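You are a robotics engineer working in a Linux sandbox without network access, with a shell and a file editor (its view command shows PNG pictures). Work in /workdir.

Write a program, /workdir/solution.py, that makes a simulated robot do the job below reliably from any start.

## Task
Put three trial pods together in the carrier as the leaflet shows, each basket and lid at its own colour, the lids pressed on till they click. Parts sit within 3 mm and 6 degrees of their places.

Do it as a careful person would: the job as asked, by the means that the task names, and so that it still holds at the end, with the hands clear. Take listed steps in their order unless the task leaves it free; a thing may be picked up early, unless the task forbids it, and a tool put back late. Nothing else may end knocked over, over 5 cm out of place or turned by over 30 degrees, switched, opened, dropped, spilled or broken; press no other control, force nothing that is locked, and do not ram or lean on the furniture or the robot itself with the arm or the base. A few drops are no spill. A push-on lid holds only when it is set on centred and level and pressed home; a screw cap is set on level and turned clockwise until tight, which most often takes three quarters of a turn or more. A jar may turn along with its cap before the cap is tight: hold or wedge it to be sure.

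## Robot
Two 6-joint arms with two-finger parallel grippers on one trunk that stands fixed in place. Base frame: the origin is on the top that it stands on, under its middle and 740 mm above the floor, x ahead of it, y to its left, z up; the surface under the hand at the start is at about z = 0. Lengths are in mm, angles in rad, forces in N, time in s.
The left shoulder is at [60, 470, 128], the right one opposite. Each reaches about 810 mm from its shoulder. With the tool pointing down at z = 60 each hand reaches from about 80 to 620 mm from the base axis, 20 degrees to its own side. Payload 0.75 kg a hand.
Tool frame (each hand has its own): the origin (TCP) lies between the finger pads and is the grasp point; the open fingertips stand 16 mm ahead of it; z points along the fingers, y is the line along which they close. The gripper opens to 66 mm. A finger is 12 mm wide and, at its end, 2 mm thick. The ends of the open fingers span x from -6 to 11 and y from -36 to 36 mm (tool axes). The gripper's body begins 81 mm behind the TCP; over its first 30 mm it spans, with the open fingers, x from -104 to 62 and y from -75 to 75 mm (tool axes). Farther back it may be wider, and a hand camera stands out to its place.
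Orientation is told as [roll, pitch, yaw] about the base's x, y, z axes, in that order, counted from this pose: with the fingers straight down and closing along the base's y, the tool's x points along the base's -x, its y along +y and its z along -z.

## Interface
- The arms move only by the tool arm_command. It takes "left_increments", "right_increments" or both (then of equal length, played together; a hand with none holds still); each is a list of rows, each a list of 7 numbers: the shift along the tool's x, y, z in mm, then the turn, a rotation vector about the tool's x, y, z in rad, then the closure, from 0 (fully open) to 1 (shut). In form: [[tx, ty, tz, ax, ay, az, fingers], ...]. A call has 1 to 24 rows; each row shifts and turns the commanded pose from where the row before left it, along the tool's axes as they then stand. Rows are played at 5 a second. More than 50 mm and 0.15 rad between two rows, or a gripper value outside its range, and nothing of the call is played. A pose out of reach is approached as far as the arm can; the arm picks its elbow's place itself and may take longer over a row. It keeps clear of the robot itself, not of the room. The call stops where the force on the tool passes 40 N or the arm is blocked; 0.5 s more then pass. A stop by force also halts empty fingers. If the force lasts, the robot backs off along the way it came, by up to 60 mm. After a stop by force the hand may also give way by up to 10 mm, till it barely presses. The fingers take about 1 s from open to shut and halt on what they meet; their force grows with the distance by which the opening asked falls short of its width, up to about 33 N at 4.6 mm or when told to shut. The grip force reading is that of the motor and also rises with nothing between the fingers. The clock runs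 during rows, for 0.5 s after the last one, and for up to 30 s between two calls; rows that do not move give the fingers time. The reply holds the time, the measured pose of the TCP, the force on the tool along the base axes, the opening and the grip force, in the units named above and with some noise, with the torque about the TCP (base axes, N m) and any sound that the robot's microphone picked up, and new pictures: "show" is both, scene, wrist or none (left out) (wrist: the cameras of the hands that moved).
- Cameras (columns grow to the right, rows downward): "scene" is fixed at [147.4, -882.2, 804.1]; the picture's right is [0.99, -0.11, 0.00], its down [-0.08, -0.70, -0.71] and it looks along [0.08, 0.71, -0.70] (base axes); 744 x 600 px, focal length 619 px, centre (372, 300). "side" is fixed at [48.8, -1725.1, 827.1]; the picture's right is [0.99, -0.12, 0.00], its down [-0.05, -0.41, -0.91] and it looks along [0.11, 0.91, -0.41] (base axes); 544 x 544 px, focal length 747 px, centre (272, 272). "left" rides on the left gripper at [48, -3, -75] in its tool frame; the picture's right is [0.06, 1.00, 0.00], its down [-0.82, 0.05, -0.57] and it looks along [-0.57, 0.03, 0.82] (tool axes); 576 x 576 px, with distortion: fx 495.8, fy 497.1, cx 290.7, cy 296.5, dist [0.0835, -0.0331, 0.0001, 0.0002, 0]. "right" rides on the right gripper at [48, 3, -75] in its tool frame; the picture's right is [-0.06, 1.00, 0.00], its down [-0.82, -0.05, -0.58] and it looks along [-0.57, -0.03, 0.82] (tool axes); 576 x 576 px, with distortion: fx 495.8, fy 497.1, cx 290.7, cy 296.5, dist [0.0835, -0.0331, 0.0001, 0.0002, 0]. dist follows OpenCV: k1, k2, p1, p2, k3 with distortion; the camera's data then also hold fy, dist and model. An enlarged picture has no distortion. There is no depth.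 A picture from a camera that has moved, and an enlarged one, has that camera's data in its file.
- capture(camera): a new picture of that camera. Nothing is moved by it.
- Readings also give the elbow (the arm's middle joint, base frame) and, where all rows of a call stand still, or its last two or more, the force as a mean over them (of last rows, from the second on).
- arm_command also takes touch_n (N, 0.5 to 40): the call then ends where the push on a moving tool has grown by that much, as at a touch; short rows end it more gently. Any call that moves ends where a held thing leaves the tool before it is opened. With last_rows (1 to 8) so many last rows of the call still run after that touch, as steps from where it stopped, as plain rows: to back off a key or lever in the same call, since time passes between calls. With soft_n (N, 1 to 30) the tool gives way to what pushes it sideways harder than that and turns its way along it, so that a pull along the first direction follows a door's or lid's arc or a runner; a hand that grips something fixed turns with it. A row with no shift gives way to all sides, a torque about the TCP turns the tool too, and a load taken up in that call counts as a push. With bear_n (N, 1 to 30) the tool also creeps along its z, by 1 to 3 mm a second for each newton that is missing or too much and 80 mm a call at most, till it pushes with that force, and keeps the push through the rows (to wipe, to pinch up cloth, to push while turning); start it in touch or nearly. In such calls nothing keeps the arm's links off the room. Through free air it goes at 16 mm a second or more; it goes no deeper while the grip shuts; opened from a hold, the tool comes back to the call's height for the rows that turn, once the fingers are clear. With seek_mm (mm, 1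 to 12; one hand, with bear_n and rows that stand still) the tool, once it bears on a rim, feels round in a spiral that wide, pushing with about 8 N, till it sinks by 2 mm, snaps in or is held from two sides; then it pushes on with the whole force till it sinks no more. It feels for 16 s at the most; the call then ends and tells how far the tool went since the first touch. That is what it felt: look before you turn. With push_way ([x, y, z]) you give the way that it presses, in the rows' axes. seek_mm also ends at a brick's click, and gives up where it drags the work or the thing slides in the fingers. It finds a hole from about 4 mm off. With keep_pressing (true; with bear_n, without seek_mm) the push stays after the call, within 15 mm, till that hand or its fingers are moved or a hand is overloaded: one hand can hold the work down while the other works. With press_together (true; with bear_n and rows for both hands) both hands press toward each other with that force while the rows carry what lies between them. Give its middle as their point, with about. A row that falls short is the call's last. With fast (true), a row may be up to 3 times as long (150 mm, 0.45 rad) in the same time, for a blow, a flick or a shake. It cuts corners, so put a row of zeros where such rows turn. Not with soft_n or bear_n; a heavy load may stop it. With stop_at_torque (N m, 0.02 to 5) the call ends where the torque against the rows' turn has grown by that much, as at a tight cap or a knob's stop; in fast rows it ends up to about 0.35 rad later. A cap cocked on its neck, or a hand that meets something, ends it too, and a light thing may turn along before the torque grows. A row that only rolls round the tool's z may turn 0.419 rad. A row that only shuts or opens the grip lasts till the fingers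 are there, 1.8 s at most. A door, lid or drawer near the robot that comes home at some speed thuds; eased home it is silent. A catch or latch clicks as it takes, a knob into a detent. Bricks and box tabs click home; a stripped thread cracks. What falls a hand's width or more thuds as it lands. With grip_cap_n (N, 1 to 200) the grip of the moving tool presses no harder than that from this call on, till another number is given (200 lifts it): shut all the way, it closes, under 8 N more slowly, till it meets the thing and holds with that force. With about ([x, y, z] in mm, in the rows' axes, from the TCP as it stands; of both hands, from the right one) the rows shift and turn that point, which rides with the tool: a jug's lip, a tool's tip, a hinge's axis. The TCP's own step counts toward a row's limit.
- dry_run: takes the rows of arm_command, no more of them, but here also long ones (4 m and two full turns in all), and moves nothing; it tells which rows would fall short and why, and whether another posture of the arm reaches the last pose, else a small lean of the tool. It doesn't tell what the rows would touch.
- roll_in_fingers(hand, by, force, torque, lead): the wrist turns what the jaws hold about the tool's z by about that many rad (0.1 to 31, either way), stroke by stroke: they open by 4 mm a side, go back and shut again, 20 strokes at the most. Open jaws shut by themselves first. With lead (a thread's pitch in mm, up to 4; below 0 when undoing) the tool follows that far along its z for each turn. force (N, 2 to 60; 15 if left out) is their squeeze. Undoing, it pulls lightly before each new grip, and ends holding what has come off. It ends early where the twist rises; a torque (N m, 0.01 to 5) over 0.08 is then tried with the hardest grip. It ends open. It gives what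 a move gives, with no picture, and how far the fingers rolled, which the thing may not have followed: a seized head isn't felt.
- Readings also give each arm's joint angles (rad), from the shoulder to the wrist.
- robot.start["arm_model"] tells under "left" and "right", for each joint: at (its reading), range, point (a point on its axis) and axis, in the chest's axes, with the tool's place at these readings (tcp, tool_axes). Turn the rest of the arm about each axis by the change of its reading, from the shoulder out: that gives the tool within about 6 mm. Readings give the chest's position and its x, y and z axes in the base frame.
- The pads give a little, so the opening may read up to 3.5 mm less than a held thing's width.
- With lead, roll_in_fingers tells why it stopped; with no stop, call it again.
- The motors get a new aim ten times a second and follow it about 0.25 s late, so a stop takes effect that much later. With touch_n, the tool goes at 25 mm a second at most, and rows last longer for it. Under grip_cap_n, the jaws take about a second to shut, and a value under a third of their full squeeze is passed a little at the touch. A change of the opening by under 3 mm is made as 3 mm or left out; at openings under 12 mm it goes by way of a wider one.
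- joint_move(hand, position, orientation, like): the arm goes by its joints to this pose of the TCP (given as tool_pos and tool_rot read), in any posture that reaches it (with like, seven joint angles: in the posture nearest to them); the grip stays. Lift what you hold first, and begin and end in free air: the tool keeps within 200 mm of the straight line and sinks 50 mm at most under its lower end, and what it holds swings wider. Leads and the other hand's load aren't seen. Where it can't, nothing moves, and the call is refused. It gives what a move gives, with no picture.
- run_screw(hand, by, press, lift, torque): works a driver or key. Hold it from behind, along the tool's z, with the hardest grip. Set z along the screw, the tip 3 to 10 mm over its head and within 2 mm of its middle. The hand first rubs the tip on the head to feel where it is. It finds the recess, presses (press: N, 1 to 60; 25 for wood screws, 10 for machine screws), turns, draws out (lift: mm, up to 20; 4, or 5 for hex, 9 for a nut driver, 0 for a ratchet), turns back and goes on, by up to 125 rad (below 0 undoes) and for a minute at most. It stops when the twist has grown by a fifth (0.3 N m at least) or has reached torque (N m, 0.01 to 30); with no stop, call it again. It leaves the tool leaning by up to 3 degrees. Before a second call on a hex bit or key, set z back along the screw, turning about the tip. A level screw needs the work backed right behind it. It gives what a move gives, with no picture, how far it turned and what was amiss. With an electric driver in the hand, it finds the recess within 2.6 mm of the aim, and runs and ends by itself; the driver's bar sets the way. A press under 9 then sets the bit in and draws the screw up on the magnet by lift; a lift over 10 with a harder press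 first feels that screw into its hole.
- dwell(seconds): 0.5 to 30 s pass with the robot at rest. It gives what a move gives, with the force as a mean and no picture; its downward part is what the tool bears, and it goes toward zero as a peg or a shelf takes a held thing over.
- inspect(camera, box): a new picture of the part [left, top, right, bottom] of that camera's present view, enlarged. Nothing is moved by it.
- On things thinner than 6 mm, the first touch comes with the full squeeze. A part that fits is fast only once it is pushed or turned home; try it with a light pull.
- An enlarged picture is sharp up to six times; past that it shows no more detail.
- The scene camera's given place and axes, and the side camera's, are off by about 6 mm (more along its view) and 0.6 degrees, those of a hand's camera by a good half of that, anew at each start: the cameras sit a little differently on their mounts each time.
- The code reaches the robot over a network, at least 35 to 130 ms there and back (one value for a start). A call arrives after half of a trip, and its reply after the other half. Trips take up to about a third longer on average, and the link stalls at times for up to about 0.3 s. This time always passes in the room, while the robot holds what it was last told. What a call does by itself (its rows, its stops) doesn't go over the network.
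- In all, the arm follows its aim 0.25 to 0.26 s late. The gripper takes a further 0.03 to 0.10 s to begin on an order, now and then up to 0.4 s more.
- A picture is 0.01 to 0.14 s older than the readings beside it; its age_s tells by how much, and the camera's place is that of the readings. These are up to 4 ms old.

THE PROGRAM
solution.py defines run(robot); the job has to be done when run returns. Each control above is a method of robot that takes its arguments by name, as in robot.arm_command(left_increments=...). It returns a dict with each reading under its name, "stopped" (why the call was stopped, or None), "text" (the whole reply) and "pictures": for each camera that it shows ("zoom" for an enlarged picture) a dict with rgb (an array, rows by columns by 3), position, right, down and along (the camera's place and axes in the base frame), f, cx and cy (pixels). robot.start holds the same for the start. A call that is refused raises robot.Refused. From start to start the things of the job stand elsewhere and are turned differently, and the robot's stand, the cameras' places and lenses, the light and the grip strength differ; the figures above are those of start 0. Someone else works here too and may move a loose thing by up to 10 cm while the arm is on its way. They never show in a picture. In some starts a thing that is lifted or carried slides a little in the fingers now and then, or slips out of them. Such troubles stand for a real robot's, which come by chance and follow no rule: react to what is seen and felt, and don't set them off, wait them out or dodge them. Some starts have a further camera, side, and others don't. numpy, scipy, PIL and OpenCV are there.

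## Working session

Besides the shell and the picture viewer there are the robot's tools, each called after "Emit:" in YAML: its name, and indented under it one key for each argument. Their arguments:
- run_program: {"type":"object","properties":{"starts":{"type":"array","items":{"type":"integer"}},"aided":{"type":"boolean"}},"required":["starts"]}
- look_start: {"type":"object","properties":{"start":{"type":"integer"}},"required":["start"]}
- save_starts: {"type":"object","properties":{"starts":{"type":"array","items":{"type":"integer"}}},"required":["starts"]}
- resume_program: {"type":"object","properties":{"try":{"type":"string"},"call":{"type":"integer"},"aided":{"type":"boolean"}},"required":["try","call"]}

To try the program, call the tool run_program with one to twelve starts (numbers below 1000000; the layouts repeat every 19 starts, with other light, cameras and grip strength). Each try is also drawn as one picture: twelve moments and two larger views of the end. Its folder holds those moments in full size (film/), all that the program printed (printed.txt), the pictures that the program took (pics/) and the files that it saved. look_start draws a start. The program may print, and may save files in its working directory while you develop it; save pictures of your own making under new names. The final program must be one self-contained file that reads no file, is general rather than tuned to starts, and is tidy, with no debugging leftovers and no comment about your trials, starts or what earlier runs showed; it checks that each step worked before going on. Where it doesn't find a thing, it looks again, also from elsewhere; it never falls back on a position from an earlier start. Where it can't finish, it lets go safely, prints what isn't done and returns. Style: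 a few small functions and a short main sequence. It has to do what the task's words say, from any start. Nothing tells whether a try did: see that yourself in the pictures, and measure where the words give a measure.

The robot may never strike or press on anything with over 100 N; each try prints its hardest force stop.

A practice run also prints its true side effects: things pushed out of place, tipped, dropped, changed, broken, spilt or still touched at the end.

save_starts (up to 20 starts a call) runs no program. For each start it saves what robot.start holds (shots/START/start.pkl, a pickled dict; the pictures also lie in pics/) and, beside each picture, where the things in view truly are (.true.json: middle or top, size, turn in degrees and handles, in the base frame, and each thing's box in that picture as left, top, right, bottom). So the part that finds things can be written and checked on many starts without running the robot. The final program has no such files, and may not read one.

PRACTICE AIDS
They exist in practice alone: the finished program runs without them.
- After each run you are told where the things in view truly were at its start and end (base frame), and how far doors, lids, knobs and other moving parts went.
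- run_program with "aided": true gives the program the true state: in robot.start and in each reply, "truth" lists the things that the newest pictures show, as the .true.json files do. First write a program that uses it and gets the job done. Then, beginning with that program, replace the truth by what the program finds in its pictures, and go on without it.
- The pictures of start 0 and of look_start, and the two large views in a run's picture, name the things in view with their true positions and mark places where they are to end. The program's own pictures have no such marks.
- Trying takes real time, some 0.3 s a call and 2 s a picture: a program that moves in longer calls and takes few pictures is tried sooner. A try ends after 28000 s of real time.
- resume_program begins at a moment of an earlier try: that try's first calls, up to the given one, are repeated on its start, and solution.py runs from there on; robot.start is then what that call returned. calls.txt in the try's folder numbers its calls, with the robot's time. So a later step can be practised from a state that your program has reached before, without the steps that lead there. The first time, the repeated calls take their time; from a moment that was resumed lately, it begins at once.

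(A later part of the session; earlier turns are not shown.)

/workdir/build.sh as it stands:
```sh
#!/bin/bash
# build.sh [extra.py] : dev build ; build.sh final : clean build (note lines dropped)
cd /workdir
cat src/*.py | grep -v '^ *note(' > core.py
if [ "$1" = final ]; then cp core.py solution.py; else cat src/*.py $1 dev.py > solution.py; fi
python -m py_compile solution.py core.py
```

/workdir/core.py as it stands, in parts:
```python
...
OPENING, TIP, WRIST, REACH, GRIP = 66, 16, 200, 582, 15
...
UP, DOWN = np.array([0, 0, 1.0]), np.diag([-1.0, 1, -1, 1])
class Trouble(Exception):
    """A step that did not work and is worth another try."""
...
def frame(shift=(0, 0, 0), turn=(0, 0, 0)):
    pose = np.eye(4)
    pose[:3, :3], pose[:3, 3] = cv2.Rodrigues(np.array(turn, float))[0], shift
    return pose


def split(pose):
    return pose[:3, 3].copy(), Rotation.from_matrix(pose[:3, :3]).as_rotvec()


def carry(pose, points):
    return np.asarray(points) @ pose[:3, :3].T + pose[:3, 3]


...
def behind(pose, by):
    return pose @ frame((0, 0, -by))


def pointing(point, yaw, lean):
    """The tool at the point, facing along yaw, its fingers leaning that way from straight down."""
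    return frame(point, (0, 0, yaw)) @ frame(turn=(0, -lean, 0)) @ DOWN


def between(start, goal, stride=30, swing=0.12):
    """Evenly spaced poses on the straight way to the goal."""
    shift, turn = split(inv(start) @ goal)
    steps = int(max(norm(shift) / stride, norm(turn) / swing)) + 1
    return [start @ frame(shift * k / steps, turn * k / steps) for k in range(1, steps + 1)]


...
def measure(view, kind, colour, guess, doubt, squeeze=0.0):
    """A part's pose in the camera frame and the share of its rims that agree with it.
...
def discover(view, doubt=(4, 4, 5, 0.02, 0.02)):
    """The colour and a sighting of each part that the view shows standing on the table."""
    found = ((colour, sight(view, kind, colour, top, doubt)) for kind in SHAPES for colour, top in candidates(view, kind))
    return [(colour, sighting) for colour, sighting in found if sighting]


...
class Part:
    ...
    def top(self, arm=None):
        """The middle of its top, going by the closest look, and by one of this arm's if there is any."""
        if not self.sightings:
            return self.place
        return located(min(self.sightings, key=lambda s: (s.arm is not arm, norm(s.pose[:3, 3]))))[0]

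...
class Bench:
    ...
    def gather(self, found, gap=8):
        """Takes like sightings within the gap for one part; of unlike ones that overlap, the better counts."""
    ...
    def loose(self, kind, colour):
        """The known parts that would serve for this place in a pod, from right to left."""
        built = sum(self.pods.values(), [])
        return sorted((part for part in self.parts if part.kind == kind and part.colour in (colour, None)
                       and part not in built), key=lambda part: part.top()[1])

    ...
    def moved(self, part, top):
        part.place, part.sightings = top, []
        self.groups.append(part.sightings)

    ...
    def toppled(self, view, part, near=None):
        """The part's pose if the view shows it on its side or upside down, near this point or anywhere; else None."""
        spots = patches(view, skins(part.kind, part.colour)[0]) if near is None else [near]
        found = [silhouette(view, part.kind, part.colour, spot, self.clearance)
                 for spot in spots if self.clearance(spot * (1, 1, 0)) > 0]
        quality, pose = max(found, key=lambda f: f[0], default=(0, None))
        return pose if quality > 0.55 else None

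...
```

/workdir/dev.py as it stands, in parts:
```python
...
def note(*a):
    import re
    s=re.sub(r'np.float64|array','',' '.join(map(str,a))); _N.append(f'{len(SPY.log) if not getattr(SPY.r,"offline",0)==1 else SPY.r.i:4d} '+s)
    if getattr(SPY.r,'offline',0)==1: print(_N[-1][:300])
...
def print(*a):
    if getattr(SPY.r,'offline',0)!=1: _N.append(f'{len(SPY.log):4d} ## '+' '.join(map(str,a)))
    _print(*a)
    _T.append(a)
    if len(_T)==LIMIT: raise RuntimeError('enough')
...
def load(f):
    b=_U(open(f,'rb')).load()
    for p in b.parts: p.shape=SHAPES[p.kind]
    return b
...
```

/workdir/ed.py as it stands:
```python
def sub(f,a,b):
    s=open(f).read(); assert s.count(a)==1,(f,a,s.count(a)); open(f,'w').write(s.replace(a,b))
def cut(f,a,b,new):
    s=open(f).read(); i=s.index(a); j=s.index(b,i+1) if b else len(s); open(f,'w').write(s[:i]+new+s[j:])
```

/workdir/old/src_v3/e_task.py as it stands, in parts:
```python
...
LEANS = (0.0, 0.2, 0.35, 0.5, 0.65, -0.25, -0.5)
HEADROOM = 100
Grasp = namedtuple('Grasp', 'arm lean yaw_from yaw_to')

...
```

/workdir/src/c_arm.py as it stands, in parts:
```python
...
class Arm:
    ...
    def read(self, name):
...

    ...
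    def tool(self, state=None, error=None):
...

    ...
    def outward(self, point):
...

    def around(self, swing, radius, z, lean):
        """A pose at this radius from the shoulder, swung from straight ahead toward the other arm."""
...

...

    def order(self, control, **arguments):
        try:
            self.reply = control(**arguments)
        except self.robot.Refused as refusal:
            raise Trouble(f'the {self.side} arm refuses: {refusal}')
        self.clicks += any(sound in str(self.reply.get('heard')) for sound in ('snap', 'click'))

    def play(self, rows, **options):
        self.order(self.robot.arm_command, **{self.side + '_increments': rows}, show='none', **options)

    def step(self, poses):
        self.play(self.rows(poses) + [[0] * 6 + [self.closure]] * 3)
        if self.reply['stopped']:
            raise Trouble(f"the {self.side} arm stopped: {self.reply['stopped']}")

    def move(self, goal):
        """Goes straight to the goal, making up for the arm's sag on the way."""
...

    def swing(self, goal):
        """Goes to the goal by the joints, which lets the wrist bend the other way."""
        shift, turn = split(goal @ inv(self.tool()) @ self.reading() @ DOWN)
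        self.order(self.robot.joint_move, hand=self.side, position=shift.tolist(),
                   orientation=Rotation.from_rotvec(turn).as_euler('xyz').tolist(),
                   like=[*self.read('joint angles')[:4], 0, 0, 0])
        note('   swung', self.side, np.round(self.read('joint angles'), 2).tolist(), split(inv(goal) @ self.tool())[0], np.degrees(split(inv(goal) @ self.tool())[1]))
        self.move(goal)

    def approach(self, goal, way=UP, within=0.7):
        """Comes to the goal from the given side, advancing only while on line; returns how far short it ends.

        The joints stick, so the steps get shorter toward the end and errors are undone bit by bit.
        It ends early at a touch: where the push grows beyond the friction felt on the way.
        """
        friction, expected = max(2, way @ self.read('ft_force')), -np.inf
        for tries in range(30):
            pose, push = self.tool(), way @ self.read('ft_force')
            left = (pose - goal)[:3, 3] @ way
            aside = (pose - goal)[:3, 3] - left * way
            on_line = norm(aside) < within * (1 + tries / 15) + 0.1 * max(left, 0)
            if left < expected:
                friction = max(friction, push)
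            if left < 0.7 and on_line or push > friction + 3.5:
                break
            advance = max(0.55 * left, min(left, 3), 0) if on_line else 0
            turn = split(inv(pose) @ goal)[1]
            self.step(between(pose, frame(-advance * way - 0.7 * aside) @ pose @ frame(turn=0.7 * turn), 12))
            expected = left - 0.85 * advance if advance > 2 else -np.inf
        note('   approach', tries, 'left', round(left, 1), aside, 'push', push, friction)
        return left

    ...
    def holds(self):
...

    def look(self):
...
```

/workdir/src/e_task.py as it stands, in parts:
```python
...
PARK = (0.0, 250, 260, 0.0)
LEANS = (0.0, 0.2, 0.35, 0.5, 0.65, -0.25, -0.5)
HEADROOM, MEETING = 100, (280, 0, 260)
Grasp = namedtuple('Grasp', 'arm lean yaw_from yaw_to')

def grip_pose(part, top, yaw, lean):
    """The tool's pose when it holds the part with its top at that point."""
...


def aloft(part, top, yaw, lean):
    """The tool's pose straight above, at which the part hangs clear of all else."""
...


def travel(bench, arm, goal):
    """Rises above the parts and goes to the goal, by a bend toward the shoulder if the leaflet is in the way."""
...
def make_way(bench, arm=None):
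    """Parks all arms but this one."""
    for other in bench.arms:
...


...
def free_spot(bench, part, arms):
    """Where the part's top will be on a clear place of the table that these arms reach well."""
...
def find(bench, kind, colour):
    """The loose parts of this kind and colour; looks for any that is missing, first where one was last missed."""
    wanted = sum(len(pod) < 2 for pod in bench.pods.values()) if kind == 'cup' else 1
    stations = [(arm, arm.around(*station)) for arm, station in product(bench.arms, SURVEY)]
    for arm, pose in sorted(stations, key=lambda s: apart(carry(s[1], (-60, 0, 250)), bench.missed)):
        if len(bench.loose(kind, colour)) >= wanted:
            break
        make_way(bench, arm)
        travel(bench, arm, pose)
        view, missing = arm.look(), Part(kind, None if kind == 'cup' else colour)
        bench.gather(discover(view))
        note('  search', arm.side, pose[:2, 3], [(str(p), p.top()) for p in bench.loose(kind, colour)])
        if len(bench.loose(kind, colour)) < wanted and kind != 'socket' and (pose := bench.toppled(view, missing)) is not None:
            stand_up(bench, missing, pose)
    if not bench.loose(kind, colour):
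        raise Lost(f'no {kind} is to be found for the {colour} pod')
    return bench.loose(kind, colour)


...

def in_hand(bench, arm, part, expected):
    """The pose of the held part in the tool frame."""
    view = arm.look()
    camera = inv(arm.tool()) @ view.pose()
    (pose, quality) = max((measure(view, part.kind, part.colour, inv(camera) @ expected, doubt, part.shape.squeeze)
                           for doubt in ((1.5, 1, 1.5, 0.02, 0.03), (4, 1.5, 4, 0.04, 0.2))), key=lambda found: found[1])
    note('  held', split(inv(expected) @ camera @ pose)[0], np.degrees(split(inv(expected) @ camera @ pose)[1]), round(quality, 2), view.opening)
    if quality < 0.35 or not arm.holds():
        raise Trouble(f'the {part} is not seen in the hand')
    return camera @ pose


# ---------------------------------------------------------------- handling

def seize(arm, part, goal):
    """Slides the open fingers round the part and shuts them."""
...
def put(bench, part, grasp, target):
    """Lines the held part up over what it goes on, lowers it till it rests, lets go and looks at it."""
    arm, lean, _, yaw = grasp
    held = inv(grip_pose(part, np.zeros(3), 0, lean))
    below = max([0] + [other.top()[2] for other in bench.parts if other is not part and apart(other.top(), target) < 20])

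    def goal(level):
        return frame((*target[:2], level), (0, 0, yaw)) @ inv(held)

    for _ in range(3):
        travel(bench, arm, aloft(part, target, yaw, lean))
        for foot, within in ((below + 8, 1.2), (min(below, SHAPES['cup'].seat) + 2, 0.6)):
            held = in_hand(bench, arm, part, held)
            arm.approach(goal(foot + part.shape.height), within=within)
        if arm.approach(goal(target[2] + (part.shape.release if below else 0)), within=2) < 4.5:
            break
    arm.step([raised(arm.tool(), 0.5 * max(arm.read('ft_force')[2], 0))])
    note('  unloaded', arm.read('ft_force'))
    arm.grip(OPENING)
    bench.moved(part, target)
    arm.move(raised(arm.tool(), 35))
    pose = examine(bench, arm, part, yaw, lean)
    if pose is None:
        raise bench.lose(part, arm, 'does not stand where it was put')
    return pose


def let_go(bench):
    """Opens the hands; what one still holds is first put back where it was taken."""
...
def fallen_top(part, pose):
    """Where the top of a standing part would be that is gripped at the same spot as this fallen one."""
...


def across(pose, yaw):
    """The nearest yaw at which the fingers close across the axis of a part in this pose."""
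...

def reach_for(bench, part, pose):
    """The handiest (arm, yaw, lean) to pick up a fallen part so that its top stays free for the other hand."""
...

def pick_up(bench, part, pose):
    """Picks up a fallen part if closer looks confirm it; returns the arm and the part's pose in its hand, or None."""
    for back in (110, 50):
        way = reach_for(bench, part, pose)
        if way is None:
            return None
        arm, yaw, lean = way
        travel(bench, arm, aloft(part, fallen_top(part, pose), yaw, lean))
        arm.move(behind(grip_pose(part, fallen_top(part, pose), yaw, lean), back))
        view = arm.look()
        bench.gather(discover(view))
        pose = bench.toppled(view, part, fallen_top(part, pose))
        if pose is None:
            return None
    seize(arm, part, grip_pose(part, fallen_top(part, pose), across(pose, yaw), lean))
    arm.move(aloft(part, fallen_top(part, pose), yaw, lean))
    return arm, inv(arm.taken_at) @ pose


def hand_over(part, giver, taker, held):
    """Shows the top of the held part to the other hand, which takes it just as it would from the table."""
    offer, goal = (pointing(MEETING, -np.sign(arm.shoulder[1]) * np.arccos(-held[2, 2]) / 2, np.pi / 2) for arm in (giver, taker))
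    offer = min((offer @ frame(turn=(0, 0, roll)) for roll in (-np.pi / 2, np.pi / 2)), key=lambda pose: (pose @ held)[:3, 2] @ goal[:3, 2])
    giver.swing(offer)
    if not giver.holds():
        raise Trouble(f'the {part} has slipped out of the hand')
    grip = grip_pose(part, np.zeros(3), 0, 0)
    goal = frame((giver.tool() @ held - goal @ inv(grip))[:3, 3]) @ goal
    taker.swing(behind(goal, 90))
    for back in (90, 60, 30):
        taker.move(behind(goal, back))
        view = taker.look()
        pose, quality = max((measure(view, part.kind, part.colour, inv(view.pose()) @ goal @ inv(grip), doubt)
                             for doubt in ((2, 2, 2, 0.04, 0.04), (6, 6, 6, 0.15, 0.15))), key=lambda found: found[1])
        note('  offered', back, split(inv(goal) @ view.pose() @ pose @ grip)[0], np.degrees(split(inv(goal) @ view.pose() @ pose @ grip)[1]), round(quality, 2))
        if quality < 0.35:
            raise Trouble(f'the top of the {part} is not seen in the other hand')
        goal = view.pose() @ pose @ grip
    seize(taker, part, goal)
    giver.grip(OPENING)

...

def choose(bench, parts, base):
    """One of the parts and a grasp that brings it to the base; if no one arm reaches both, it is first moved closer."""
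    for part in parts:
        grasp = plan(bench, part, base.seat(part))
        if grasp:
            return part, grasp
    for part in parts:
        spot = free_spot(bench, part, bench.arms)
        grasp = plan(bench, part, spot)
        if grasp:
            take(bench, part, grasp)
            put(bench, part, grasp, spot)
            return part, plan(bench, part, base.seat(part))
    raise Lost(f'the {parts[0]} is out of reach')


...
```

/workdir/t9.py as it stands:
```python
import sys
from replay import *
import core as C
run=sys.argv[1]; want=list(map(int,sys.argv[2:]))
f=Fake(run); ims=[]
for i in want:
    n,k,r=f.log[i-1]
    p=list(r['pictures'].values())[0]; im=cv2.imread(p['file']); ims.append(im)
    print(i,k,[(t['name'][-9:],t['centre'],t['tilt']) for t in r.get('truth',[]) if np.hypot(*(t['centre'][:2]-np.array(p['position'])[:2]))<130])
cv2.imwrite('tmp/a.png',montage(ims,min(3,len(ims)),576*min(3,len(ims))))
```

Emit:
resume_program:
  try: "022_start213"
  call: 193
  aided: true

```text
start 213: the program ran to its end; ended at 721 s after 738 calls; force stops 0; side effects: none; picture: runs/026_start213/film.png
truly, at the start (base frame, mm): empty pod cup middle [177.0, 159.0, 22.0], turned 147.0 degrees; teal filter basket middle [304.0, -257.0, 21.0], turned 75.0 degrees; empty pod cup middle [337.0, -55.0, 22.0], turned 141.0 degrees; brown filter basket middle [362.0, -410.0, 21.0], turned -163.0 degrees; empty pod cup middle [285.0, 230.0, 22.0], turned 62.0 degrees; blue filter basket middle [126.0, -242.0, 21.0], turned -176.0 degrees; teal pod lid middle [37.0, -173.0, 8.0], turned 80.0 degrees; brown pod lid middle [116.0, 64.0, 8.0], turned -17.0 degrees; blue pod lid middle [55.0, -96.0, 8.0], turned 5.0 degrees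; pod leaflet middle [508.0, -74.0, 133.0], turned -89.0 degrees
truly, at the end (base frame, mm): empty pod cup middle [260.0, -50.0, 36.0], turned 148.0 degrees; teal filter basket middle [260.0, 40.0, 47.0], turned 100.0 degrees; empty pod cup middle [260.0, -140.0, 36.0], turned -166.0 degrees; brown filter basket middle [260.0, -50.0, 47.0], turned -101.0 degrees; empty pod cup middle [260.0, 40.0, 36.0], turned 40.0 degrees; blue filter basket middle [87.0, -358.0, 21.0], turned 139.0 degrees; teal pod lid middle [260.0, 40.0, 62.0], turned 53.0 degrees; brown pod lid middle [259.0, -51.0, 63.0], turned -36.0 degrees; blue pod lid middle [55.0, -96.0, 8.0], turned 5.0 degrees
the blue basket is not where it was; trying again
the fingers do not get round the blue basket; trying again
Not done: no basket is to be found for the blue pod
Not all done.
```

```bash
cd /workdir && cut -c1-190 runs/026_start213/notes.txt | head -70; ls runs/026_start213/pics | head -20
```

```text
   0 ck basket blue dry 0
   2 plan blue basket [ 128.  -241.3   41. ] -> [ 262.3 -139.6   68. ] right lean 0.0 turns [0. 0.] cost 0.0 dry 2
   5   look blue basket 70 False
   5 ## the blue basket is not where it was; trying again
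   7   search right [ 150.4 -291.8] []
   7   toppled blue basket 1 0.8 (([  89.9, -357.3,   20.5]), 180, 7)
  14 reach blue basket [  89.9 -357.3   15.5] right lean -0.25 turn 0.0 0.8
  17   toppled blue basket 1 0.76 (([  89.6, -357.5,   20.5]), 180, -7)
  96   search right [  63.9 -270. ] []
  96   toppled blue basket 1 0.81 (([  89.3, -357.9,   20.5]), 180, 8)
 103 reach blue basket [  89.3 -357.9   15.5] right lean -0.25 turn 0.0 0.8
 106   toppled blue basket 1 0.77 (([  89.7, -357.3,   20.5]), 180, 9)
 186   search right [ 224.8 -357.1] []
 186   toppled blue basket 0 0 []
 189   search right [127.7 -75.8] []
 189   toppled blue basket 0 0 []
 191   search right [ 258.7 -123. ] []
 191   toppled blue basket 0 0 []
 194   search right [ 258.7 -450. ] []
 194   toppled blue basket 0 0 []
 199   search left [127.7  75.8] []
 199   toppled blue basket 2 0.86 (([  90.1, -356.4,   20.5]), 180, 16)
 209 reach blue basket [  90.1 -356.4   15.5] right lean -0.25 turn 0.0 0.8
 213   toppled blue basket 1 0.77 (([  89.3, -357.7,   20.5]), 180, 19)
 220 reach blue basket [  89.3 -357.7   15.5] right lean -0.25 turn 0.0 0.8
 223   toppled blue basket 1 0.78 (([  89.3, -358.2,   20.5]), 180, 11)
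 253    approach 29 left 11.1 [-0.4  0.5 -0.1] push 0.5976119029950651 2.15284629579838
 253 ## the fingers do not get round the blue basket; trying again
 259   search right [ 150.4 -291.8] []
 259   toppled blue basket 1 0.8 (([  89.5, -358. ,   20.5]), 180, 0)
 266 reach blue basket [  89.5 -358.    15.5] right lean -0.25 turn 0.0 0.8
 269   toppled blue basket 1 0.76 (([  89.9, -357.6,   20.5]), 180, -1)
 348   search right [  63.9 -270. ] []
 348   toppled blue basket 1 0.82 (([  89.9, -357.7,   20.5]), 180, 27)
 355 reach blue basket [  89.9 -357.7   15.5] right lean -0.25 turn 0.0 0.8
 358   toppled blue basket 1 0.77 (([  89.8, -357.4,   20.5]), 180, 30)
 438   search right [ 224.8 -357.1] []
 438   toppled blue basket 0 0 []
 441   search right [127.7 -75.8] []
 441   toppled blue basket 0 0 []
 443   search right [ 258.7 -123. ] []
 443   toppled blue basket 0 0 []
 446   search right [ 258.7 -450. ] []
 446   toppled blue basket 0 0 []
 451   search left [127.7  75.8] []
 451   toppled blue basket 1 0.86 (([  90.2, -356.3,   20.5]), 180, 35)
 534   search right [ 365.6 -212.3] []
 534   toppled blue basket 0 0 []
 539   search left [258.7 123. ] []
 539   toppled blue basket 1 0.0 (([ 244.9, -223.6,   20.5]), 180, 84)
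 544   search right [ 435.4 -332.8] []
 544   toppled blue basket 0 0 []
 546   search right [ 459.7 -470. ] []
 546   toppled blue basket 0 0 []
 550   search left [365.6 212.3] []
 550   toppled blue basket 0 0 []
 553   search left [ 63.9 270. ] []
 553   toppled blue basket 0 0 []
 555   search left [150.4 291.8] []
 555   toppled blue basket 0 0 []
 557   search left [224.8 357.1] []
 557   toppled blue basket 0 0 []
 560   search left [435.4 332.8] []
 560   toppled blue basket 0 0 []
 563   search left [258.7 450. ] []
 563   toppled blue basket 0 0 []
 566   search left [459.7 470. ] []
 566   toppled blue basket 0 0 []
 566 ## Not done: no basket is to be found for the blue pod
 566 ck basket brown dry 429
231_right.json
231_right.png
233_right.json
233_right.png
244_right.json
244_right.png
323_right.json
323_right.png
333_right.json
333_right.png
414_right.json
414_right.png
417_right.json
417_right.png
419_right.json
419_right.png
423_right.json
423_right.png
428_left.json
428_left.png
```

```bash
cd /workdir && python - <<'E'
import pickle,numpy as np
D=pickle.load(open('runs/026_start213/log.pkl','rb'))['log']
for i in list(range(8,15))+[18,19,20,21,22,23,24,25]+[219,220]:
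    n,k,r=D[i-1]; print(i,n,list(k)[0],(r if isinstance(r,str) else r['text'])[:330].replace('\n',' | '))
for i in range(224,254,4):
    n,k,r=D[i-1]; print(i,r['right_tool_pos'],r['right_joint angles'],r['text'][:200].replace('\n',' | '))
print(D[0][2].keys())
S=pickle.load(open('runs/026_start213/log.pkl','rb'))['start']
E
python -c "
import pickle
S=pickle.load(open('/workdir/runs/022_start213/log.pkl','rb'))['start']; print(S['arm_model']['right'])"; python t9.py runs/026_start213 7 223
```

```text
8 dry_run right_increments right hand would fall short: row 2 (row 2: the arm would meet the robot's body; short by 39.0 mm and 0.0 rad; no clear posture reaches the last pose from here; it does with the tool turned by [-0.244, 0.087, 0.0] rad about the base axes)
9 dry_run right_increments right hand would fall short: row 2 (row 2: the arm would meet the robot's body; short by 80.0 mm and 0.0 rad; no clear posture reaches the last pose from here)
10 dry_run right_increments right hand would fall short: row 2 (row 2: the arm would meet the robot's body; short by 84.0 mm and 0.0 rad; no clear posture reaches the last pose from here)
11 dry_run right_increments right hand would fall short: row 2 (row 2: the arm would meet the robot's body; short by 84.0 mm and 0.0 rad; no clear posture reaches the last pose from here)
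12 dry_run right_increments right hand would fall short: row 2 (row 2: the arm would meet the robot's body; short by 88.0 mm and 0.0 rad; no clear posture reaches the last pose from here)
13 dry_run right_increments right hand would fall short: row 2 (row 2: the arm would meet the robot's body; short by 58.0 mm and 0.0 rad; no clear posture reaches the last pose from here; it does with the tool turned by [-0.506, 0.157, 0.0] rad about the base axes)
14 dry_run right_increments every row is in reach
18 dry_run right_increments right hand would fall short: row 2 (row 2: the arm would meet the robot's body; short by 85.0 mm and 0.0 rad; no clear posture reaches the last pose from here; it does with the tool turned by [-0.471, -0.244, 0.0] rad about the base axes)
19 dry_run right_increments right hand would fall short: row 2 (row 2: the arm would meet the robot's body; short by 90.0 mm and 0.0 rad; no clear posture reaches the last pose from here)
20 dry_run right_increments right hand would fall short: row 2 (row 2: the arm would meet the robot's body; short by 88.0 mm and 0.0 rad; no clear posture reaches the last pose from here)
21 dry_run right_increments right hand would fall short: row 2 (row 2: the arm would meet the robot's body; short by 86.0 mm and 0.0 rad; no clear posture reaches the last pose from here)
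22 dry_run right_increments right hand would fall short: row 2 (row 2: the arm would meet the robot's body; short by 92.0 mm and 0.0 rad; no clear posture reaches the last pose from here)
23 dry_run right_increments right hand would fall short: row 2 (row 2: the arm would meet the robot's body; short by 72.0 mm and 0.0 rad; no clear posture reaches the last pose from here; it does with the tool turned by [-0.506, 0.157, 0.0] rad about the base axes)
24 dry_run right_increments right hand would fall short: row 2 (row 2: the arm would meet the robot's body; short by 82.0 mm and 0.0 rad; no clear posture reaches the last pose from here; it does with the tool turned by [-0.07, -0.244, 0.07] rad about the base axes)
25 dry_run right_increments right hand would fall short: row 2 (row 2: the arm would meet the robot's body; short by 91.0 mm and 0.0 rad; no clear posture reaches the last pose from here)
219 dry_run right_increments right hand would fall short: row 2 (row 2: the arm would meet the robot's body; short by 59.0 mm and 0.0 rad; no clear posture reaches the last pose from here; it does with the tool turned by [-0.506, 0.157, 0.0] rad about the base axes)
220 dry_run right_increments every row is in reach
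224 [90.7, -348.1, 40.0] [1.318, -0.358, 0.0, 2.644, 0.003, 1.115, 0.047] clock: 339.8 | left_tool_pos: [315.9, 463.7, 259.2] | left_tool_rot: [-0.023, -0.002, -0.04] | left_ft_force: [-0.7, -1.0, -0.1] | left_mean force: [-0.81, 0.04, -0.64] | left_torque: [-0.01, 0.01, 0.02] | left_g
228 [90.5, -352.4, 28.4] [1.312, -0.333, 0.0, 2.677, 0.003, 1.058, 0.042] clock: 343.6 | left_tool_pos: [316.3, 463.8, 259.4] | left_tool_rot: [-0.023, -0.002, -0.04] | left_ft_force: [-0.4, -0.4, 0.1] | left_torque: [-0.05, 0.04, 0.02] | left_gripper_width: 65.6 | left_gripper_force: 
232 [90.5, -353.0, 28.2] [1.312, -0.333, 0.0, 2.679, 0.003, 1.058, 0.042] clock: 346.6 | left_tool_pos: [316.4, 463.8, 259.5] | left_tool_rot: [-0.023, -0.002, -0.04] | left_ft_force: [-0.7, 0.8, 0.5] | left_torque: [-0.05, 0.01, 0.0] | left_gripper_width: 65.6 | left_gripper_force: 0.
236 [90.4, -353.3, 28.0] [1.312, -0.333, 0.0, 2.679, 0.003, 1.058, 0.042] clock: 349.7 | left_tool_pos: [316.5, 463.9, 259.5] | left_tool_rot: [-0.023, -0.003, -0.04] | left_ft_force: [-0.6, 0.6, 0.5] | left_torque: [-0.02, 0.01, 0.01] | left_gripper_width: 65.6 | left_gripper_force: 0
240 [90.6, -353.3, 27.8] [1.311, -0.333, 0.0, 2.679, 0.003, 1.058, 0.042] clock: 352.7 | left_tool_pos: [316.6, 463.9, 259.5] | left_tool_rot: [-0.023, -0.003, -0.04] | left_ft_force: [-0.5, -0.4, 0.2] | left_torque: [-0.01, 0.04, 0.01] | left_gripper_width: 65.6 | left_gripper_force: 
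244 [90.6, -353.5, 27.7] [1.311, -0.333, 0.0, 2.681, 0.002, 1.058, 0.042] clock: 355.7 | left_tool_pos: [316.7, 463.9, 259.6] | left_tool_rot: [-0.023, -0.003, -0.04] | left_ft_force: [-0.3, -0.7, -0.3] | left_torque: [0.0, 0.02, 0.01] | left_gripper_width: 65.6 | left_gripper_force: 0
248 [90.7, -353.6, 27.6] [1.311, -0.333, 0.0, 2.681, 0.002, 1.058, 0.042] clock: 358.8 | left_tool_pos: [316.7, 463.9, 259.6] | left_tool_rot: [-0.023, -0.003, -0.04] | left_ft_force: [-1.3, -0.4, -0.1] | left_torque: [-0.02, 0.02, 0.01] | left_gripper_width: 65.6 | left_gripper_force:
252 [90.7, -353.7, 27.6] [1.311, -0.332, 0.0, 2.681, 0.002, 1.058, 0.042] clock: 361.8 | left_tool_pos: [316.4, 463.8, 259.5] | left_tool_rot: [-0.023, -0.003, -0.04] | left_ft_force: [0.0, 1.3, -0.8] | left_torque: [0.01, -0.02, -0.01] | left_gripper_width: 65.6 | left_gripper_force: 
dict_keys(['stopped', 'text', 'every row is in reach', 'truth', 'pictures'])
{'at': [0.91926, 0.3468, 0.0, 1.12434, -0.00175, 1.68738, 0.91735], 'range': [[-3.05433, 3.05433], [-1.81514, 1.22173], [0.0, 0.0], [0.03491, 3.10669], [-3.05433, 3.05433], [-1.8326, 2.19911], [-3.05433, 3.05433]], 'point': [[60.0, -470.0, -48.0], [60.0, -470.0, 0.0], [60.0, -470.0, 0.0], [155.8, -344.4, 261.9], [276.5, -186.2, 281.9], [336.8, -107.0, 291.8], [335.9, -108.5, 187.1]], 'axis': [[0.0, 0.0, 1.0], [-0.7952, 0.6064, 0.0], [0.0, 0.0, 0.0], [-0.7952, 0.6064, 0.0], [0.6034, 0.7912, 0.0995], [-0.7951, 0.6065, -0.0018], [-0.0088, -0.0145, -0.9999]], 'slides': [False, False, False, False, False, False, False], 'tcp': [335.1, -109.9, 92.1], 'tool_axes': [[-1.0, -0.001, 0.008], [-0.0011, 0.9999, -0.0145], [-0.008, -0.0145, -0.9999]]}
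7 {'camera': 'right'} [('er basket', [87.0, -358.0, 21.0], 180)]
223 {'camera': 'right'} [('er basket', [87.0, -358.0, 21.0], 180)]
```

View /workdir/runs/026_start213/film.png

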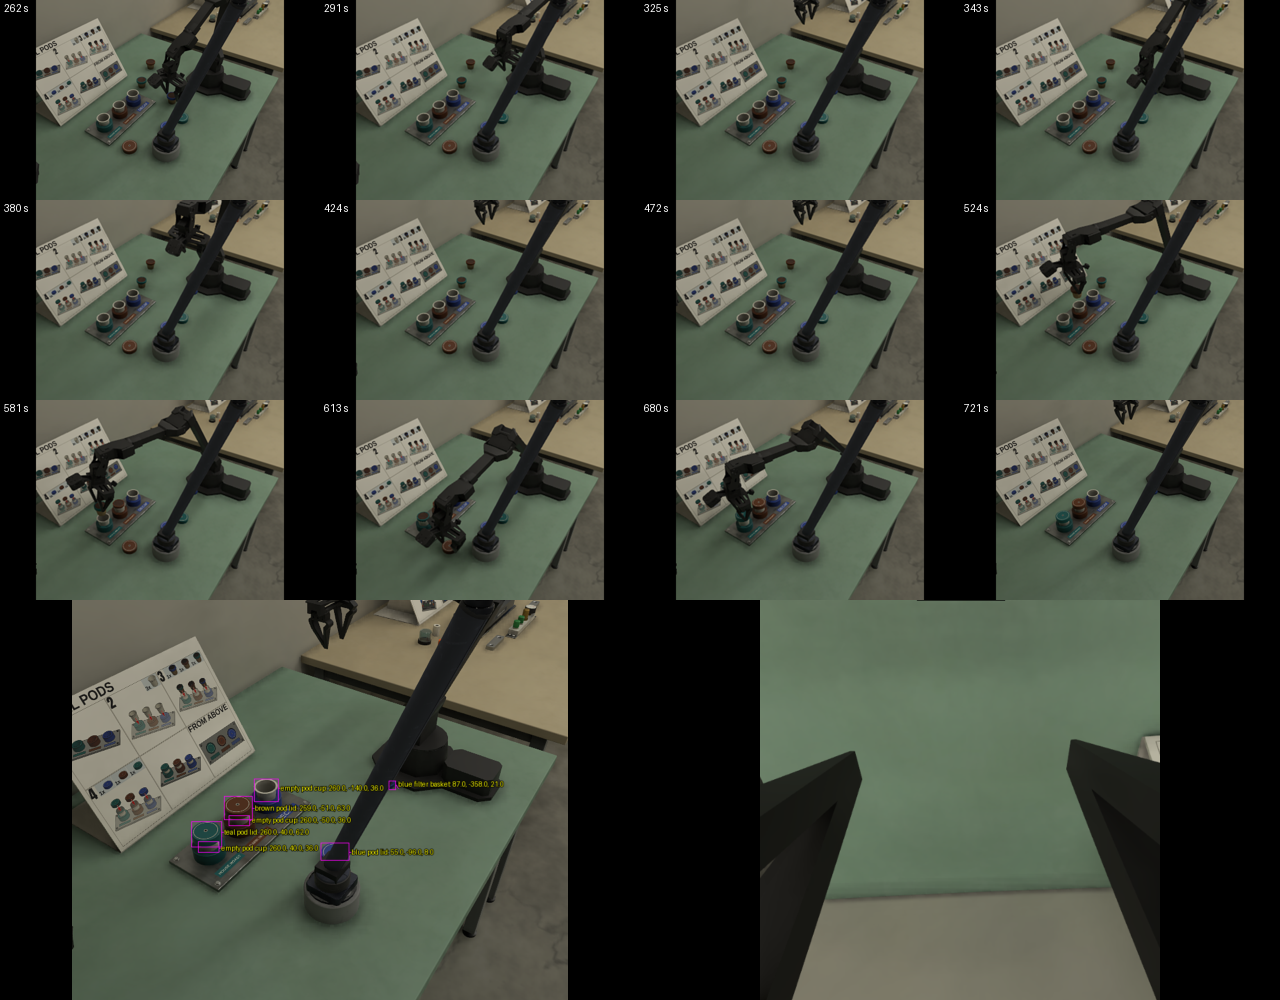

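```bash
cd /workdir && cat > mkres.sh <<'E'
#!/bin/bash
# mkres.sh RUN "[(kind,colour),...]"
cd /workdir
ck=$(ls $PWD/runs/$1/ck_*.pkl | sort -t_ -k3 -n | tail -1); [ -n "$3" ] && ck=$PWD/runs/$1/ck_$3.pkl
cat > x_res.py <<F
RESUME='$ck'
def prelude(bench):
    for kind,colour in $2:
        for _ in range(3):
            try:
                print(kind,colour,[p.top().round().tolist() for p in find(bench,kind,colour)]); break
            except Trouble as t: print('T',t); let_go(bench)
            except Lost as t: print('L',t); break
    make_way(bench)
    globals()['_main']=lambda r:None
F
./build.sh x_res.py; echo $ck; tail -1 runs/$1/calls.txt
E
chmod +x mkres.sh; ./mkres.sh 024_start305 "[('basket','blue'),('lid','blue'),('cup','blue')]"
python - <<'E'
import pickle,numpy as np,re
D=pickle.load(open('runs/026_start213/log.pkl','rb'))['log']
import collections
print(collections.Counter(re.sub(r'short by.*','',D[i][2]['text']) for i in range(17,94)))
E
```

```text
/workdir/runs/024_start305/ck_321.pkl
311 453.4 s arm_command
Counter({"right hand would fall short: row 2 (row 2: the arm would meet the robot's body; ": 73, "right hand would fall short: row 1, 2 (row 1: the arm would meet the robot's body; ": 4})
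```

Emit:
resume_program:
  try: "024_start305"
  call: 311
  aided: true

```text
start 305: the program ran to its end; ended at 1034 s after 397 calls; force stops 0; side effects: trial basket decaf on the floor; picture: runs/027_start305/film.png
truly, at the start (base frame, mm): empty pod cup middle [239.0, 222.0, 22.0], turned 174.0 degrees; teal filter basket middle [411.0, -319.0, 21.0], turned 152.0 degrees; empty pod cup middle [376.0, 228.0, 22.0], turned 161.0 degrees; brown filter basket middle [304.0, -319.0, 21.0], turned 20.0 degrees; empty pod cup middle [410.0, 105.0, 22.0], turned -154.0 degrees; blue filter basket middle [158.0, -338.0, 21.0], turned -88.0 degrees; teal pod lid middle [117.0, -221.0, 8.0], turned 126.0 degrees; brown pod lid middle [131.0, 97.0, 8.0], turned 35.0 degrees; blue pod lid middle [112.0, -67.0, 8.0], turned 55.0 degrees; pod leaflet middle [568.0, -55.0, 133.0], turned -89.0 degrees
truly, at the end (base frame, mm): empty pod cup middle [202.0, 171.0, 21.0], turned -8.0 degrees; teal filter basket middle [325.0, -393.0, 21.0], turned 140.0 degrees; empty pod cup middle [376.0, 228.0, 22.0], turned 161.0 degrees; brown filter basket middle [304.0, -319.0, 21.0], turned 20.0 degrees; empty pod cup middle [380.0, 160.0, 21.0], turned -5.0 degrees; blue filter basket middle [-251.0, 703.0, -720.0], turned -17.0 degrees; teal pod lid middle [197.0, -98.0, 8.0], turned 152.0 degrees; brown pod lid middle [124.0, 147.0, 8.0], turned -14.0 degrees; blue pod lid middle [109.0, -124.0, 8.0], turned -64.0 degrees
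T the right arm stopped: stopped in row 4 (right hand): the held thing left the tool; the commanded pose is now the measured one
The blue basket has fallen over; standing it up
T the right arm refuses: it found no way there; nothing moved
The blue basket has fallen over; standing it up
T the left arm refuses: it found no way there; nothing moved
T the left arm does not get to [310. 470. 260.]
T the left arm does not get to [128.  76. 280.]
T the left arm does not get to [128.  76. 280.]
T the left arm does not get to [128.  76. 280.]
T the left arm does not get to [128.  76. 280.]
T the left arm does not get to [128.  76. 280.]
```

```bash
cd /workdir && r=$(ls -d runs/027*); grep -v -E "search|toppled.* 0 0 " $r/notes.txt | cut -c1-190 | head -80
```

```text
  11   toppled blue basket 2 0.82 (([ 137.3, -367.3,   20.5]), 180, 31)
  15 reach blue basket [ 137.3 -367.3   15.5] right lean 0.0 turn 0.0 0.0
  19   toppled blue basket 1 0.85 (([ 137.6, -363.8,   20.5]), 180, 16)
  21 reach blue basket [ 137.6 -363.8   15.5] right lean 0.0 turn 0.3 0.3
  24   toppled blue basket 1 0.85 (([ 137.3, -363.9,   20.5]), 180, 2)
  35    approach 11 left 0.3 [0.6 1.2 0. ] push 2.7 3.6
  36   grip 46.4
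  38 ## T the right arm stopped: stopped in row 4 (right hand): the held thing left the tool; the commanded pose is now the measured one
  49   toppled blue basket 2 0.81 (([ 143.3, -352.9,   20.5]), 180, 30)
  53 reach blue basket [ 143.3 -352.9   15.5] right lean 0.0 turn 0.0 0.0
  57   toppled blue basket 1 0.86 (([ 142.7, -349.5,   20.5]), 180, 13)
  58 reach blue basket [ 142.7 -349.5   15.5] right lean 0.0 turn 0.0 0.0
  61   toppled blue basket 1 0.86 (([ 142.8, -349.8,   20.5]), 180, 12)
  66    approach 5 left -0.2 [-0.2 -0.2  0. ] push 1.5 2.6
  67   grip 46.4
  68 ## The blue basket has fallen over; standing it up
  74    swung right [-0.01, -0.33, 0.0, 1.82, 0.02, 1.66, -0.06] [-2.1 -0.7  3.6] [-0.1  1.1 -0.2]
  76    swung left [-0.0, -0.33, 0.0, 1.82, -0.01, 1.68, 0.06] [-1.6  1.1  3.5] [ 0.2  1.1 -0.3]
  77 ## T the right arm refuses: it found no way there; nothing moved
  84    approach 5 left 0.1 [-0.2 -0.7  0. ] push 5.8 5.8
  96   toppled blue basket 2 0.81 (([ 142.8, -353.5,   20.5]), 180, 2)
 100 reach blue basket [ 142.8 -353.5   15.5] right lean 0.0 turn 0.0 0.0
 104   toppled blue basket 1 0.86 (([ 143.4, -350.1,   20.5]), 180, 18)
 105 reach blue basket [ 143.4 -350.1   15.5] right lean 0.0 turn 0.0 0.0
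 108   toppled blue basket 1 0.86 (([ 143. , -350.9,   20.5]), 180, -1)
 113    approach 5 left -0.7 [-0.6  0.3  0. ] push 2.2 2.3
 114   grip 46.4
 115 ## The blue basket has fallen over; standing it up
 118    swung right [0.88, 0.13, 0.0, 2.0, 2.16, 0.86, -0.84] [1.7 3.3 2.3] [-0.9  0.8 -0.8]
 120    swung left [0.62, -0.1, 0.0, 2.3, -1.17, -1.05, 0.9] [ 2.6  7.2 -0.4] [-1.5 -0.1 -0.4]
 123   offered 90 [ 3.   2.4 -1. ] [ 0.2  0.  -0. ] 0.91
 125   offered 60 [0.  0.  0.2] [ 0.1 -0.5  0. ] 0.91
 127   offered 30 [-0.1  0.  -0.2] [-0.1  0.7  0. ] 0.92
 133    approach 6 left -0.8 [-0.9  0.  -0.5] push 3.8959181926768633 4.093500955418054
 134   grip 46.4
 138    swung right [-0.01, -0.33, 0.0, 1.83, 0.0, 1.64, -0.05] [-2.1 -4.5  6.4] [1.1 0.9 0.5]
 140 ## T the left arm refuses: it found no way there; nothing moved
 147    approach 6 left -0.1 [1.  1.6 0. ] push 1.7 3.3
 160 ## T the left arm does not get to [310. 470. 260.]
 189 ## T the left arm does not get to [128.  76. 280.]
 220 ## T the left arm does not get to [128.  76. 280.]
 234   toppled empty cup 4 0.93 (([202.1, 169.8,  21.3]), 81, 81)
 239 reach empty cup [202.5 172.   22.7] right lean 0.65 turn 0.06 2.0
 245   toppled empty cup 1 0.68 (([202.3, 170.7,  21.3]), 81, 80)
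 252 reach empty cup [202.7 172.9  22.7] right lean 0.65 turn 0.04 2.0
 259   toppled empty cup 1 0.35 (([202.8, 170.8,  21.3]), 81, 78)
 276 ## T the left arm does not get to [128.  76. 280.]
 290   toppled empty cup 4 0.92 (([202.4, 169.9,  21.3]), 81, 80)
 295 reach empty cup [202.8 172.1  22.7] right lean 0.65 turn 0.04 2.0
 302   toppled empty cup 1 0.87 (([202.5, 170.7,  21.3]), 81, 80)
 308 reach empty cup [202.9 172.9  22.7] right lean 0.65 turn 0.04 2.0
 315   toppled empty cup 1 0.34 (([203. , 171.1,  21.3]), 81, 78)
 332 ## T the left arm does not get to [128.  76. 280.]
 346   toppled empty cup 4 0.93 (([202.6, 170.3,  21.3]), 81, 80)
 351 reach empty cup [203.  172.5  22.7] right lean 0.65 turn 0.04 2.0
 357   toppled empty cup 1 0.66 (([202.5, 171.5,  21.3]), 81, 80)
 364 reach empty cup [202.8 173.7  22.7] right lean 0.65 turn 0.04 2.0
 370   toppled empty cup 1 0.25 (([203.4, 170.5,  21.3]), 81, 76)
 387 ## T the left arm does not get to [128.  76. 280.]
```

```bash
cd /workdir && cat > t22.py <<'E'
from core import *
np.set_printoptions(precision=2,suppress=True,linewidth=200)
S=np.array([60,-470,128.]); A,B=305.9,300
def ik(T):
    w=carry(T,(0,0,-200))-S; j1=np.arctan2(w[1],w[0]); r=np.hypot(*w[:2]); d=norm(w)
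    if d>A+B: return None
    sl=np.arctan2(w[2],r)-np.arccos((d*d+B*B-A*A)/(2*d*B))
    f=np.array([np.cos(j1)*np.cos(sl),np.sin(j1)*np.cos(sl),np.sin(sl)]); y=np.array([-np.sin(j1),np.cos(j1),0]); dn=np.cross(y,f)
    z=T[:3,2]; p=np.arccos(f@z); j5=np.arctan2(z@y,z@dn)
    ax=np.cross(f,z); ax/=norm(ax); j7=np.arctan2(np.cross(ax,T[:3,1])@z,ax@T[:3,1])
    return np.array([j1,sl,j5,p,j7,d])
def path(a,b):
    J=np.array([ik(p) for p in [a]+between(a,b,10,0.03)]); J[:,[2,4]]=np.unwrap(J[:,[2,4]],axis=0)
    return f'end {J[-1]} minpitch {J[:,3].min():.2f} maxpitch {J[:,3].max():.2f} j5 {abs(J[:,2]).max():.2f} j7 {abs(J[:,4]).max():.2f} d {J[:,5].min():.0f}'
park=pointing((310,-470,260),0,0)
for M in ((280,0,260),(300,0,320)):
  print(M)
  for back in (0,90):
    for roll in (0,1.57,-1.57,3.14):
        print('taker',back,roll,path(park,behind(pointing(M,np.pi/2,np.pi/2)@frame(turn=(0,0,roll)),back)))
  P=frame(M,(-np.pi/2,0,0))
  for tilt,L,turn in [(np.pi,.35,0),(np.pi,.65,0),(np.pi,-.25,0),(1.41,0,0),(1.41,.65,0),(1.41,0,np.pi),(1.41,-.5,np.pi)]:
    held=inv(pointing((0,0,0),turn,L))@frame(turn=(0,tilt,0))
    c=sorted((P@frame(turn=(0,0,k*np.pi/2))@inv(held) for k in range(4)),key=lambda p:norm(split(inv(park)@p)[1]))
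    for p in c[:2]: print('giver',round(tilt,2),L,round(turn),p[:3,2],path(park,p))
E
python t22.py
```

```text
(280, 0, 260)
taker 0 0 end [  0.89  -0.56   2.15   0.85  -2.35 372.46] minpitch 0.51 maxpitch 1.67 j5 2.15 j7 2.35 d 315
taker 0 1.57 end [  0.89  -0.56   2.15   0.85  -0.78 372.46] minpitch 0.80 maxpitch 1.67 j5 2.15 j7 0.78 d 351
taker 0 -1.57 end [  0.89  -0.56  -4.14   0.85   2.36 372.46] minpitch 0.15 maxpitch 1.67 j5 4.14 j7 2.39 d 267
taker 0 3.14 end [  0.89  -0.56   2.15   0.85   0.79 372.46] minpitch 0.85 maxpitch 1.78 j5 2.15 j7 1.05 d 369
taker 90 0 end [  0.69  -0.61   2.01   1.02  -2.3  313.41] minpitch 0.74 maxpitch 1.67 j5 2.01 j7 2.30 d 286
taker 90 1.57 end [  0.69  -0.61   2.01   1.02  -0.73 313.41] minpitch 0.99 maxpitch 1.67 j5 2.01 j7 0.73 d 311
taker 90 -1.57 end [  0.69  -0.61   2.01   1.02  -3.87 313.41] minpitch 0.07 maxpitch 1.67 j5 2.30 j7 3.87 d 234
taker 90 3.14 end [  0.69  -0.61   2.01   1.02   0.84 313.41] minpitch 1.02 maxpitch 1.81 j5 2.01 j7 0.99 d 313
giver 3.14 0.35 0 [0.34 0.94 0.  ] end [  1.08  -0.59   2.89   0.6   -1.36 346.33] minpitch 0.38 maxpitch 1.67 j5 2.89 j7 1.36 d 322
giver 3.14 0.35 0 [ 0.    0.94 -0.34] end [  0.91  -0.33   1.42   0.62   1.49 410.15] minpitch 0.62 maxpitch 1.75 j5 1.42 j7 1.51 d 406
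giver 3.14 0.65 0 [0.61 0.8  0.  ] end [  1.26  -0.58   3.72   0.66  -2.04 351.86] minpitch 0.02 maxpitch 1.67 j5 3.72 j7 2.11 d 313
giver 3.14 0.65 0 [ 0.    0.8  -0.61] end [  0.95  -0.14   0.73   0.76   2.16 457.18] minpitch 0.76 maxpitch 1.73 j5 0.74 j7 2.16 d 416
giver 3.14 -0.25 0 [-0.25  0.97  0.  ] end [  0.8   -0.51   1.86   1.1   -0.58 407.85] minpitch 1.07 maxpitch 1.68 j5 1.86 j7 0.58 d 379
giver 3.14 -0.25 0 [ 0.    0.97 -0.25] end [  0.9   -0.39   1.67   0.65  -1.89 397.03] minpitch 0.55 maxpitch 1.67 j5 1.67 j7 1.89 d 349Traceback (most recent call last):
  File "/workdir/t22.py", line 25, in <module>
    for p in c[:2]: print('giver',round(tilt,2),L,round(turn),p[:3,2],path(park,p))
                                                                      ~~~~^^^^^^^^
  File "/workdir/t22.py", line 13, in path
    J=np.array([ik(p) for p in [a]+between(a,b,10,0.03)]); J[:,[2,4]]=np.unwrap(J[:,[2,4]],axis=0)
ValueError: setting an array element with a sequence. The requested array has an inhomogeneous shape after 1 dimensions. The detected shape was (54,) + inhomogeneous part.
```

```bash
cd /workdir && python - <<'E'
from ed import *
A='src/c_arm.py'
cut(A,"    def swing(self, goal):","    def approach(","")
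cut(A,"    def order(self, control","    def step(",'''    def play(self, rows, **options):
        try:
            self.reply = self.robot.arm_command(**{self.side + '_increments': rows}, show='none', **options)
        except self.robot.Refused as refusal:
            raise Trouble(f'the {self.side} arm refuses: {refusal}')
        self.clicks += any(sound in str(self.reply.get('heard')) for sound in ('snap', 'click'))

''')
T='src/e_task.py'
sub(T,"HEADROOM, MEETING = 100, (280, 0, 260)\n","HEADROOM = 100\n")
cut(T,"def pick_up(","def choose(",'''def pick_up(bench, part, pose):
    """Picks up a fallen part if closer looks confirm it; returns the arm and the part's pose in its hand, or None."""
    for _ in range(2):
        way = reach_for(bench, part, pose)
        if way is None:
            return None
        arm, yaw, lean = way
        travel(bench, arm, aloft(part, fallen_top(part, pose), yaw, lean))
        arm.move(behind(grip_pose(part, fallen_top(part, pose), yaw, lean), 95))
        view = arm.look()
        bench.gather(discover(view))
        pose = bench.toppled(view, part, fallen_top(part, pose))
        if pose is None:
            return None
    seize(arm, part, grip_pose(part, fallen_top(part, pose), across(pose, yaw), lean))
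    arm.move(aloft(part, fallen_top(part, pose), yaw, lean))
    return arm, inv(arm.taken_at) @ pose


def hand_over(part, giver, taker, held):
    """Turns the top of the held part to the other hand, which takes it just as it would from the table."""
    side, grip = np.sign(taker.shoulder[1]), grip_pose(part, np.zeros(3), 0, 0)
    offer = pointing((280, -60 * side, 200), side * np.pi / 2, np.arcsin(held[2, 2]))
    giver.move(max(offer, offer @ frame(turn=np.pi * UP), key=lambda pose: side * (pose @ held)[1, 2]))
    note('   offer', np.round(giver.read('joint angles'), 2).tolist())
    goal = frame((giver.tool() @ held)[:3, 3], (-side * np.pi / 2, 0, 0)) @ grip
    for back in (90, 60, 30):
        taker.move(behind(goal, back))
        goal = taker.tool() @ before_hand(taker, part, inv(taker.tool()) @ goal @ inv(grip), (6, 6, 6, 0.15, 0.15)) @ grip
    note('   taker', np.round(taker.read('joint angles'), 2).tolist())
    seize(taker, part, goal)


def stand_up(bench, part, giver, held):
    """Passes a fallen part from the hand that has picked it up to the other one, which stands it on a clear place."""
    print(f'The {part} has fallen over; standing it up')
    taker, = set(bench.arms) - {giver}
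    spot = free_spot(bench, part, [taker])
    travel(bench, giver, giver.around(*PARK))
    try:
        hand_over(part, giver, taker, held)
    finally:
        taker.taken_at = grip_pose(part, spot, taker.outward(spot), 0)
        empty = giver if taker.holds() else taker
        empty.grip(OPENING)
        empty.move(behind(empty.tool(), 50))
        make_way(bench)
    bench.parts.append(part)
    bench.moved(part, spot)
    put(bench, part, Grasp(taker, 0, 0, taker.outward(spot)), spot)


''')
cut(T,"def in_hand(","# ---------------------------------------------------------------- handling",'''def before_hand(arm, part, expected, doubt=(4, 1.5, 4, 0.04, 0.2)):
    """The pose in the tool frame of a part that is in the hand or just ahead of it."""
    view = arm.look()
    camera = inv(arm.tool()) @ view.pose()
    squeeze = part.shape.squeeze * arm.holds()
    pose, quality = max((measure(view, part.kind, part.colour, inv(camera) @ expected, spread, squeeze)
                         for spread in ((1.5, 1, 1.5, 0.02, 0.03), doubt)), key=lambda found: found[1])
    note('  held', split(inv(expected) @ camera @ pose)[0], np.degrees(split(inv(expected) @ camera @ pose)[1]), round(quality, 2), view.opening)
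    if quality < 0.35 or arm.closure and not arm.holds():
        raise Trouble(f'the {part} is not seen at the {arm.side} hand')
    return camera @ pose


''')
sub(T,"held = in_hand(bench, arm, part, held)","held = before_hand(arm, part, held)")
sub(T,"""        if len(bench.loose(kind, colour)) < wanted and kind != 'socket' and (pose := bench.toppled(view, missing)) is not None:
            stand_up(bench, missing, pose)
""","""        if len(bench.loose(kind, colour)) < wanted and kind != 'socket':
            pose = bench.toppled(view, missing)
            if pose is not None and (picked := pick_up(bench, missing, pose)):
                stand_up(bench, missing, *picked)
""")
E
./mkres.sh 024_start305 "[('basket','blue'),('lid','blue'),('cup','blue')]"
```

```text
/workdir/runs/024_start305/ck_321.pkl
311 453.4 s arm_command
```

Emit:
resume_program:
  try: "024_start305"
  call: 311
  aided: true

```text
start 305: the program ran to its end; ended at 960 s after 296 calls; force stops 0; side effects: none; picture: runs/028_start305/film.png
truly, at the start (base frame, mm): empty pod cup middle [239.0, 222.0, 22.0], turned 174.0 degrees; teal filter basket middle [411.0, -319.0, 21.0], turned 152.0 degrees; empty pod cup middle [376.0, 228.0, 22.0], turned 161.0 degrees; brown filter basket middle [304.0, -319.0, 21.0], turned 20.0 degrees; empty pod cup middle [410.0, 105.0, 22.0], turned -154.0 degrees; blue filter basket middle [158.0, -338.0, 21.0], turned -88.0 degrees; teal pod lid middle [117.0, -221.0, 8.0], turned 126.0 degrees; brown pod lid middle [131.0, 97.0, 8.0], turned 35.0 degrees; blue pod lid middle [112.0, -67.0, 8.0], turned 55.0 degrees; pod leaflet middle [568.0, -55.0, 133.0], turned -89.0 degrees
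truly, at the end (base frame, mm): empty pod cup middle [160.0, -178.0, 22.0], turned -93.0 degrees; teal filter basket middle [325.0, -393.0, 21.0], turned 140.0 degrees; empty pod cup middle [376.0, 228.0, 22.0], turned 161.0 degrees; brown filter basket middle [304.0, -319.0, 21.0], turned 20.0 degrees; empty pod cup middle [380.0, 160.0, 21.0], turned -5.0 degrees; blue filter basket middle [182.0, 151.0, 21.0], turned 96.0 degrees; teal pod lid middle [197.0, -98.0, 8.0], turned 152.0 degrees; brown pod lid middle [124.0, 147.0, 8.0], turned -14.0 degrees; blue pod lid middle [301.0, 162.0, 8.0], turned 4.0 degrees
T the right arm stopped: stopped in row 4 (right hand): the held thing left the tool; the commanded pose is now the measured one
The blue basket has fallen over; standing it up
basket blue [[186.0, 161.0, 41.0]]
The blue lid has fallen over; standing it up
lid blue [[301.0, 161.0, 16.0]]
The empty cup has fallen over; standing it up
cup blue [[159.0, -179.0, 45.0], [361.0, 123.0, 45.0], [376.0, 226.0, 45.0]]
```

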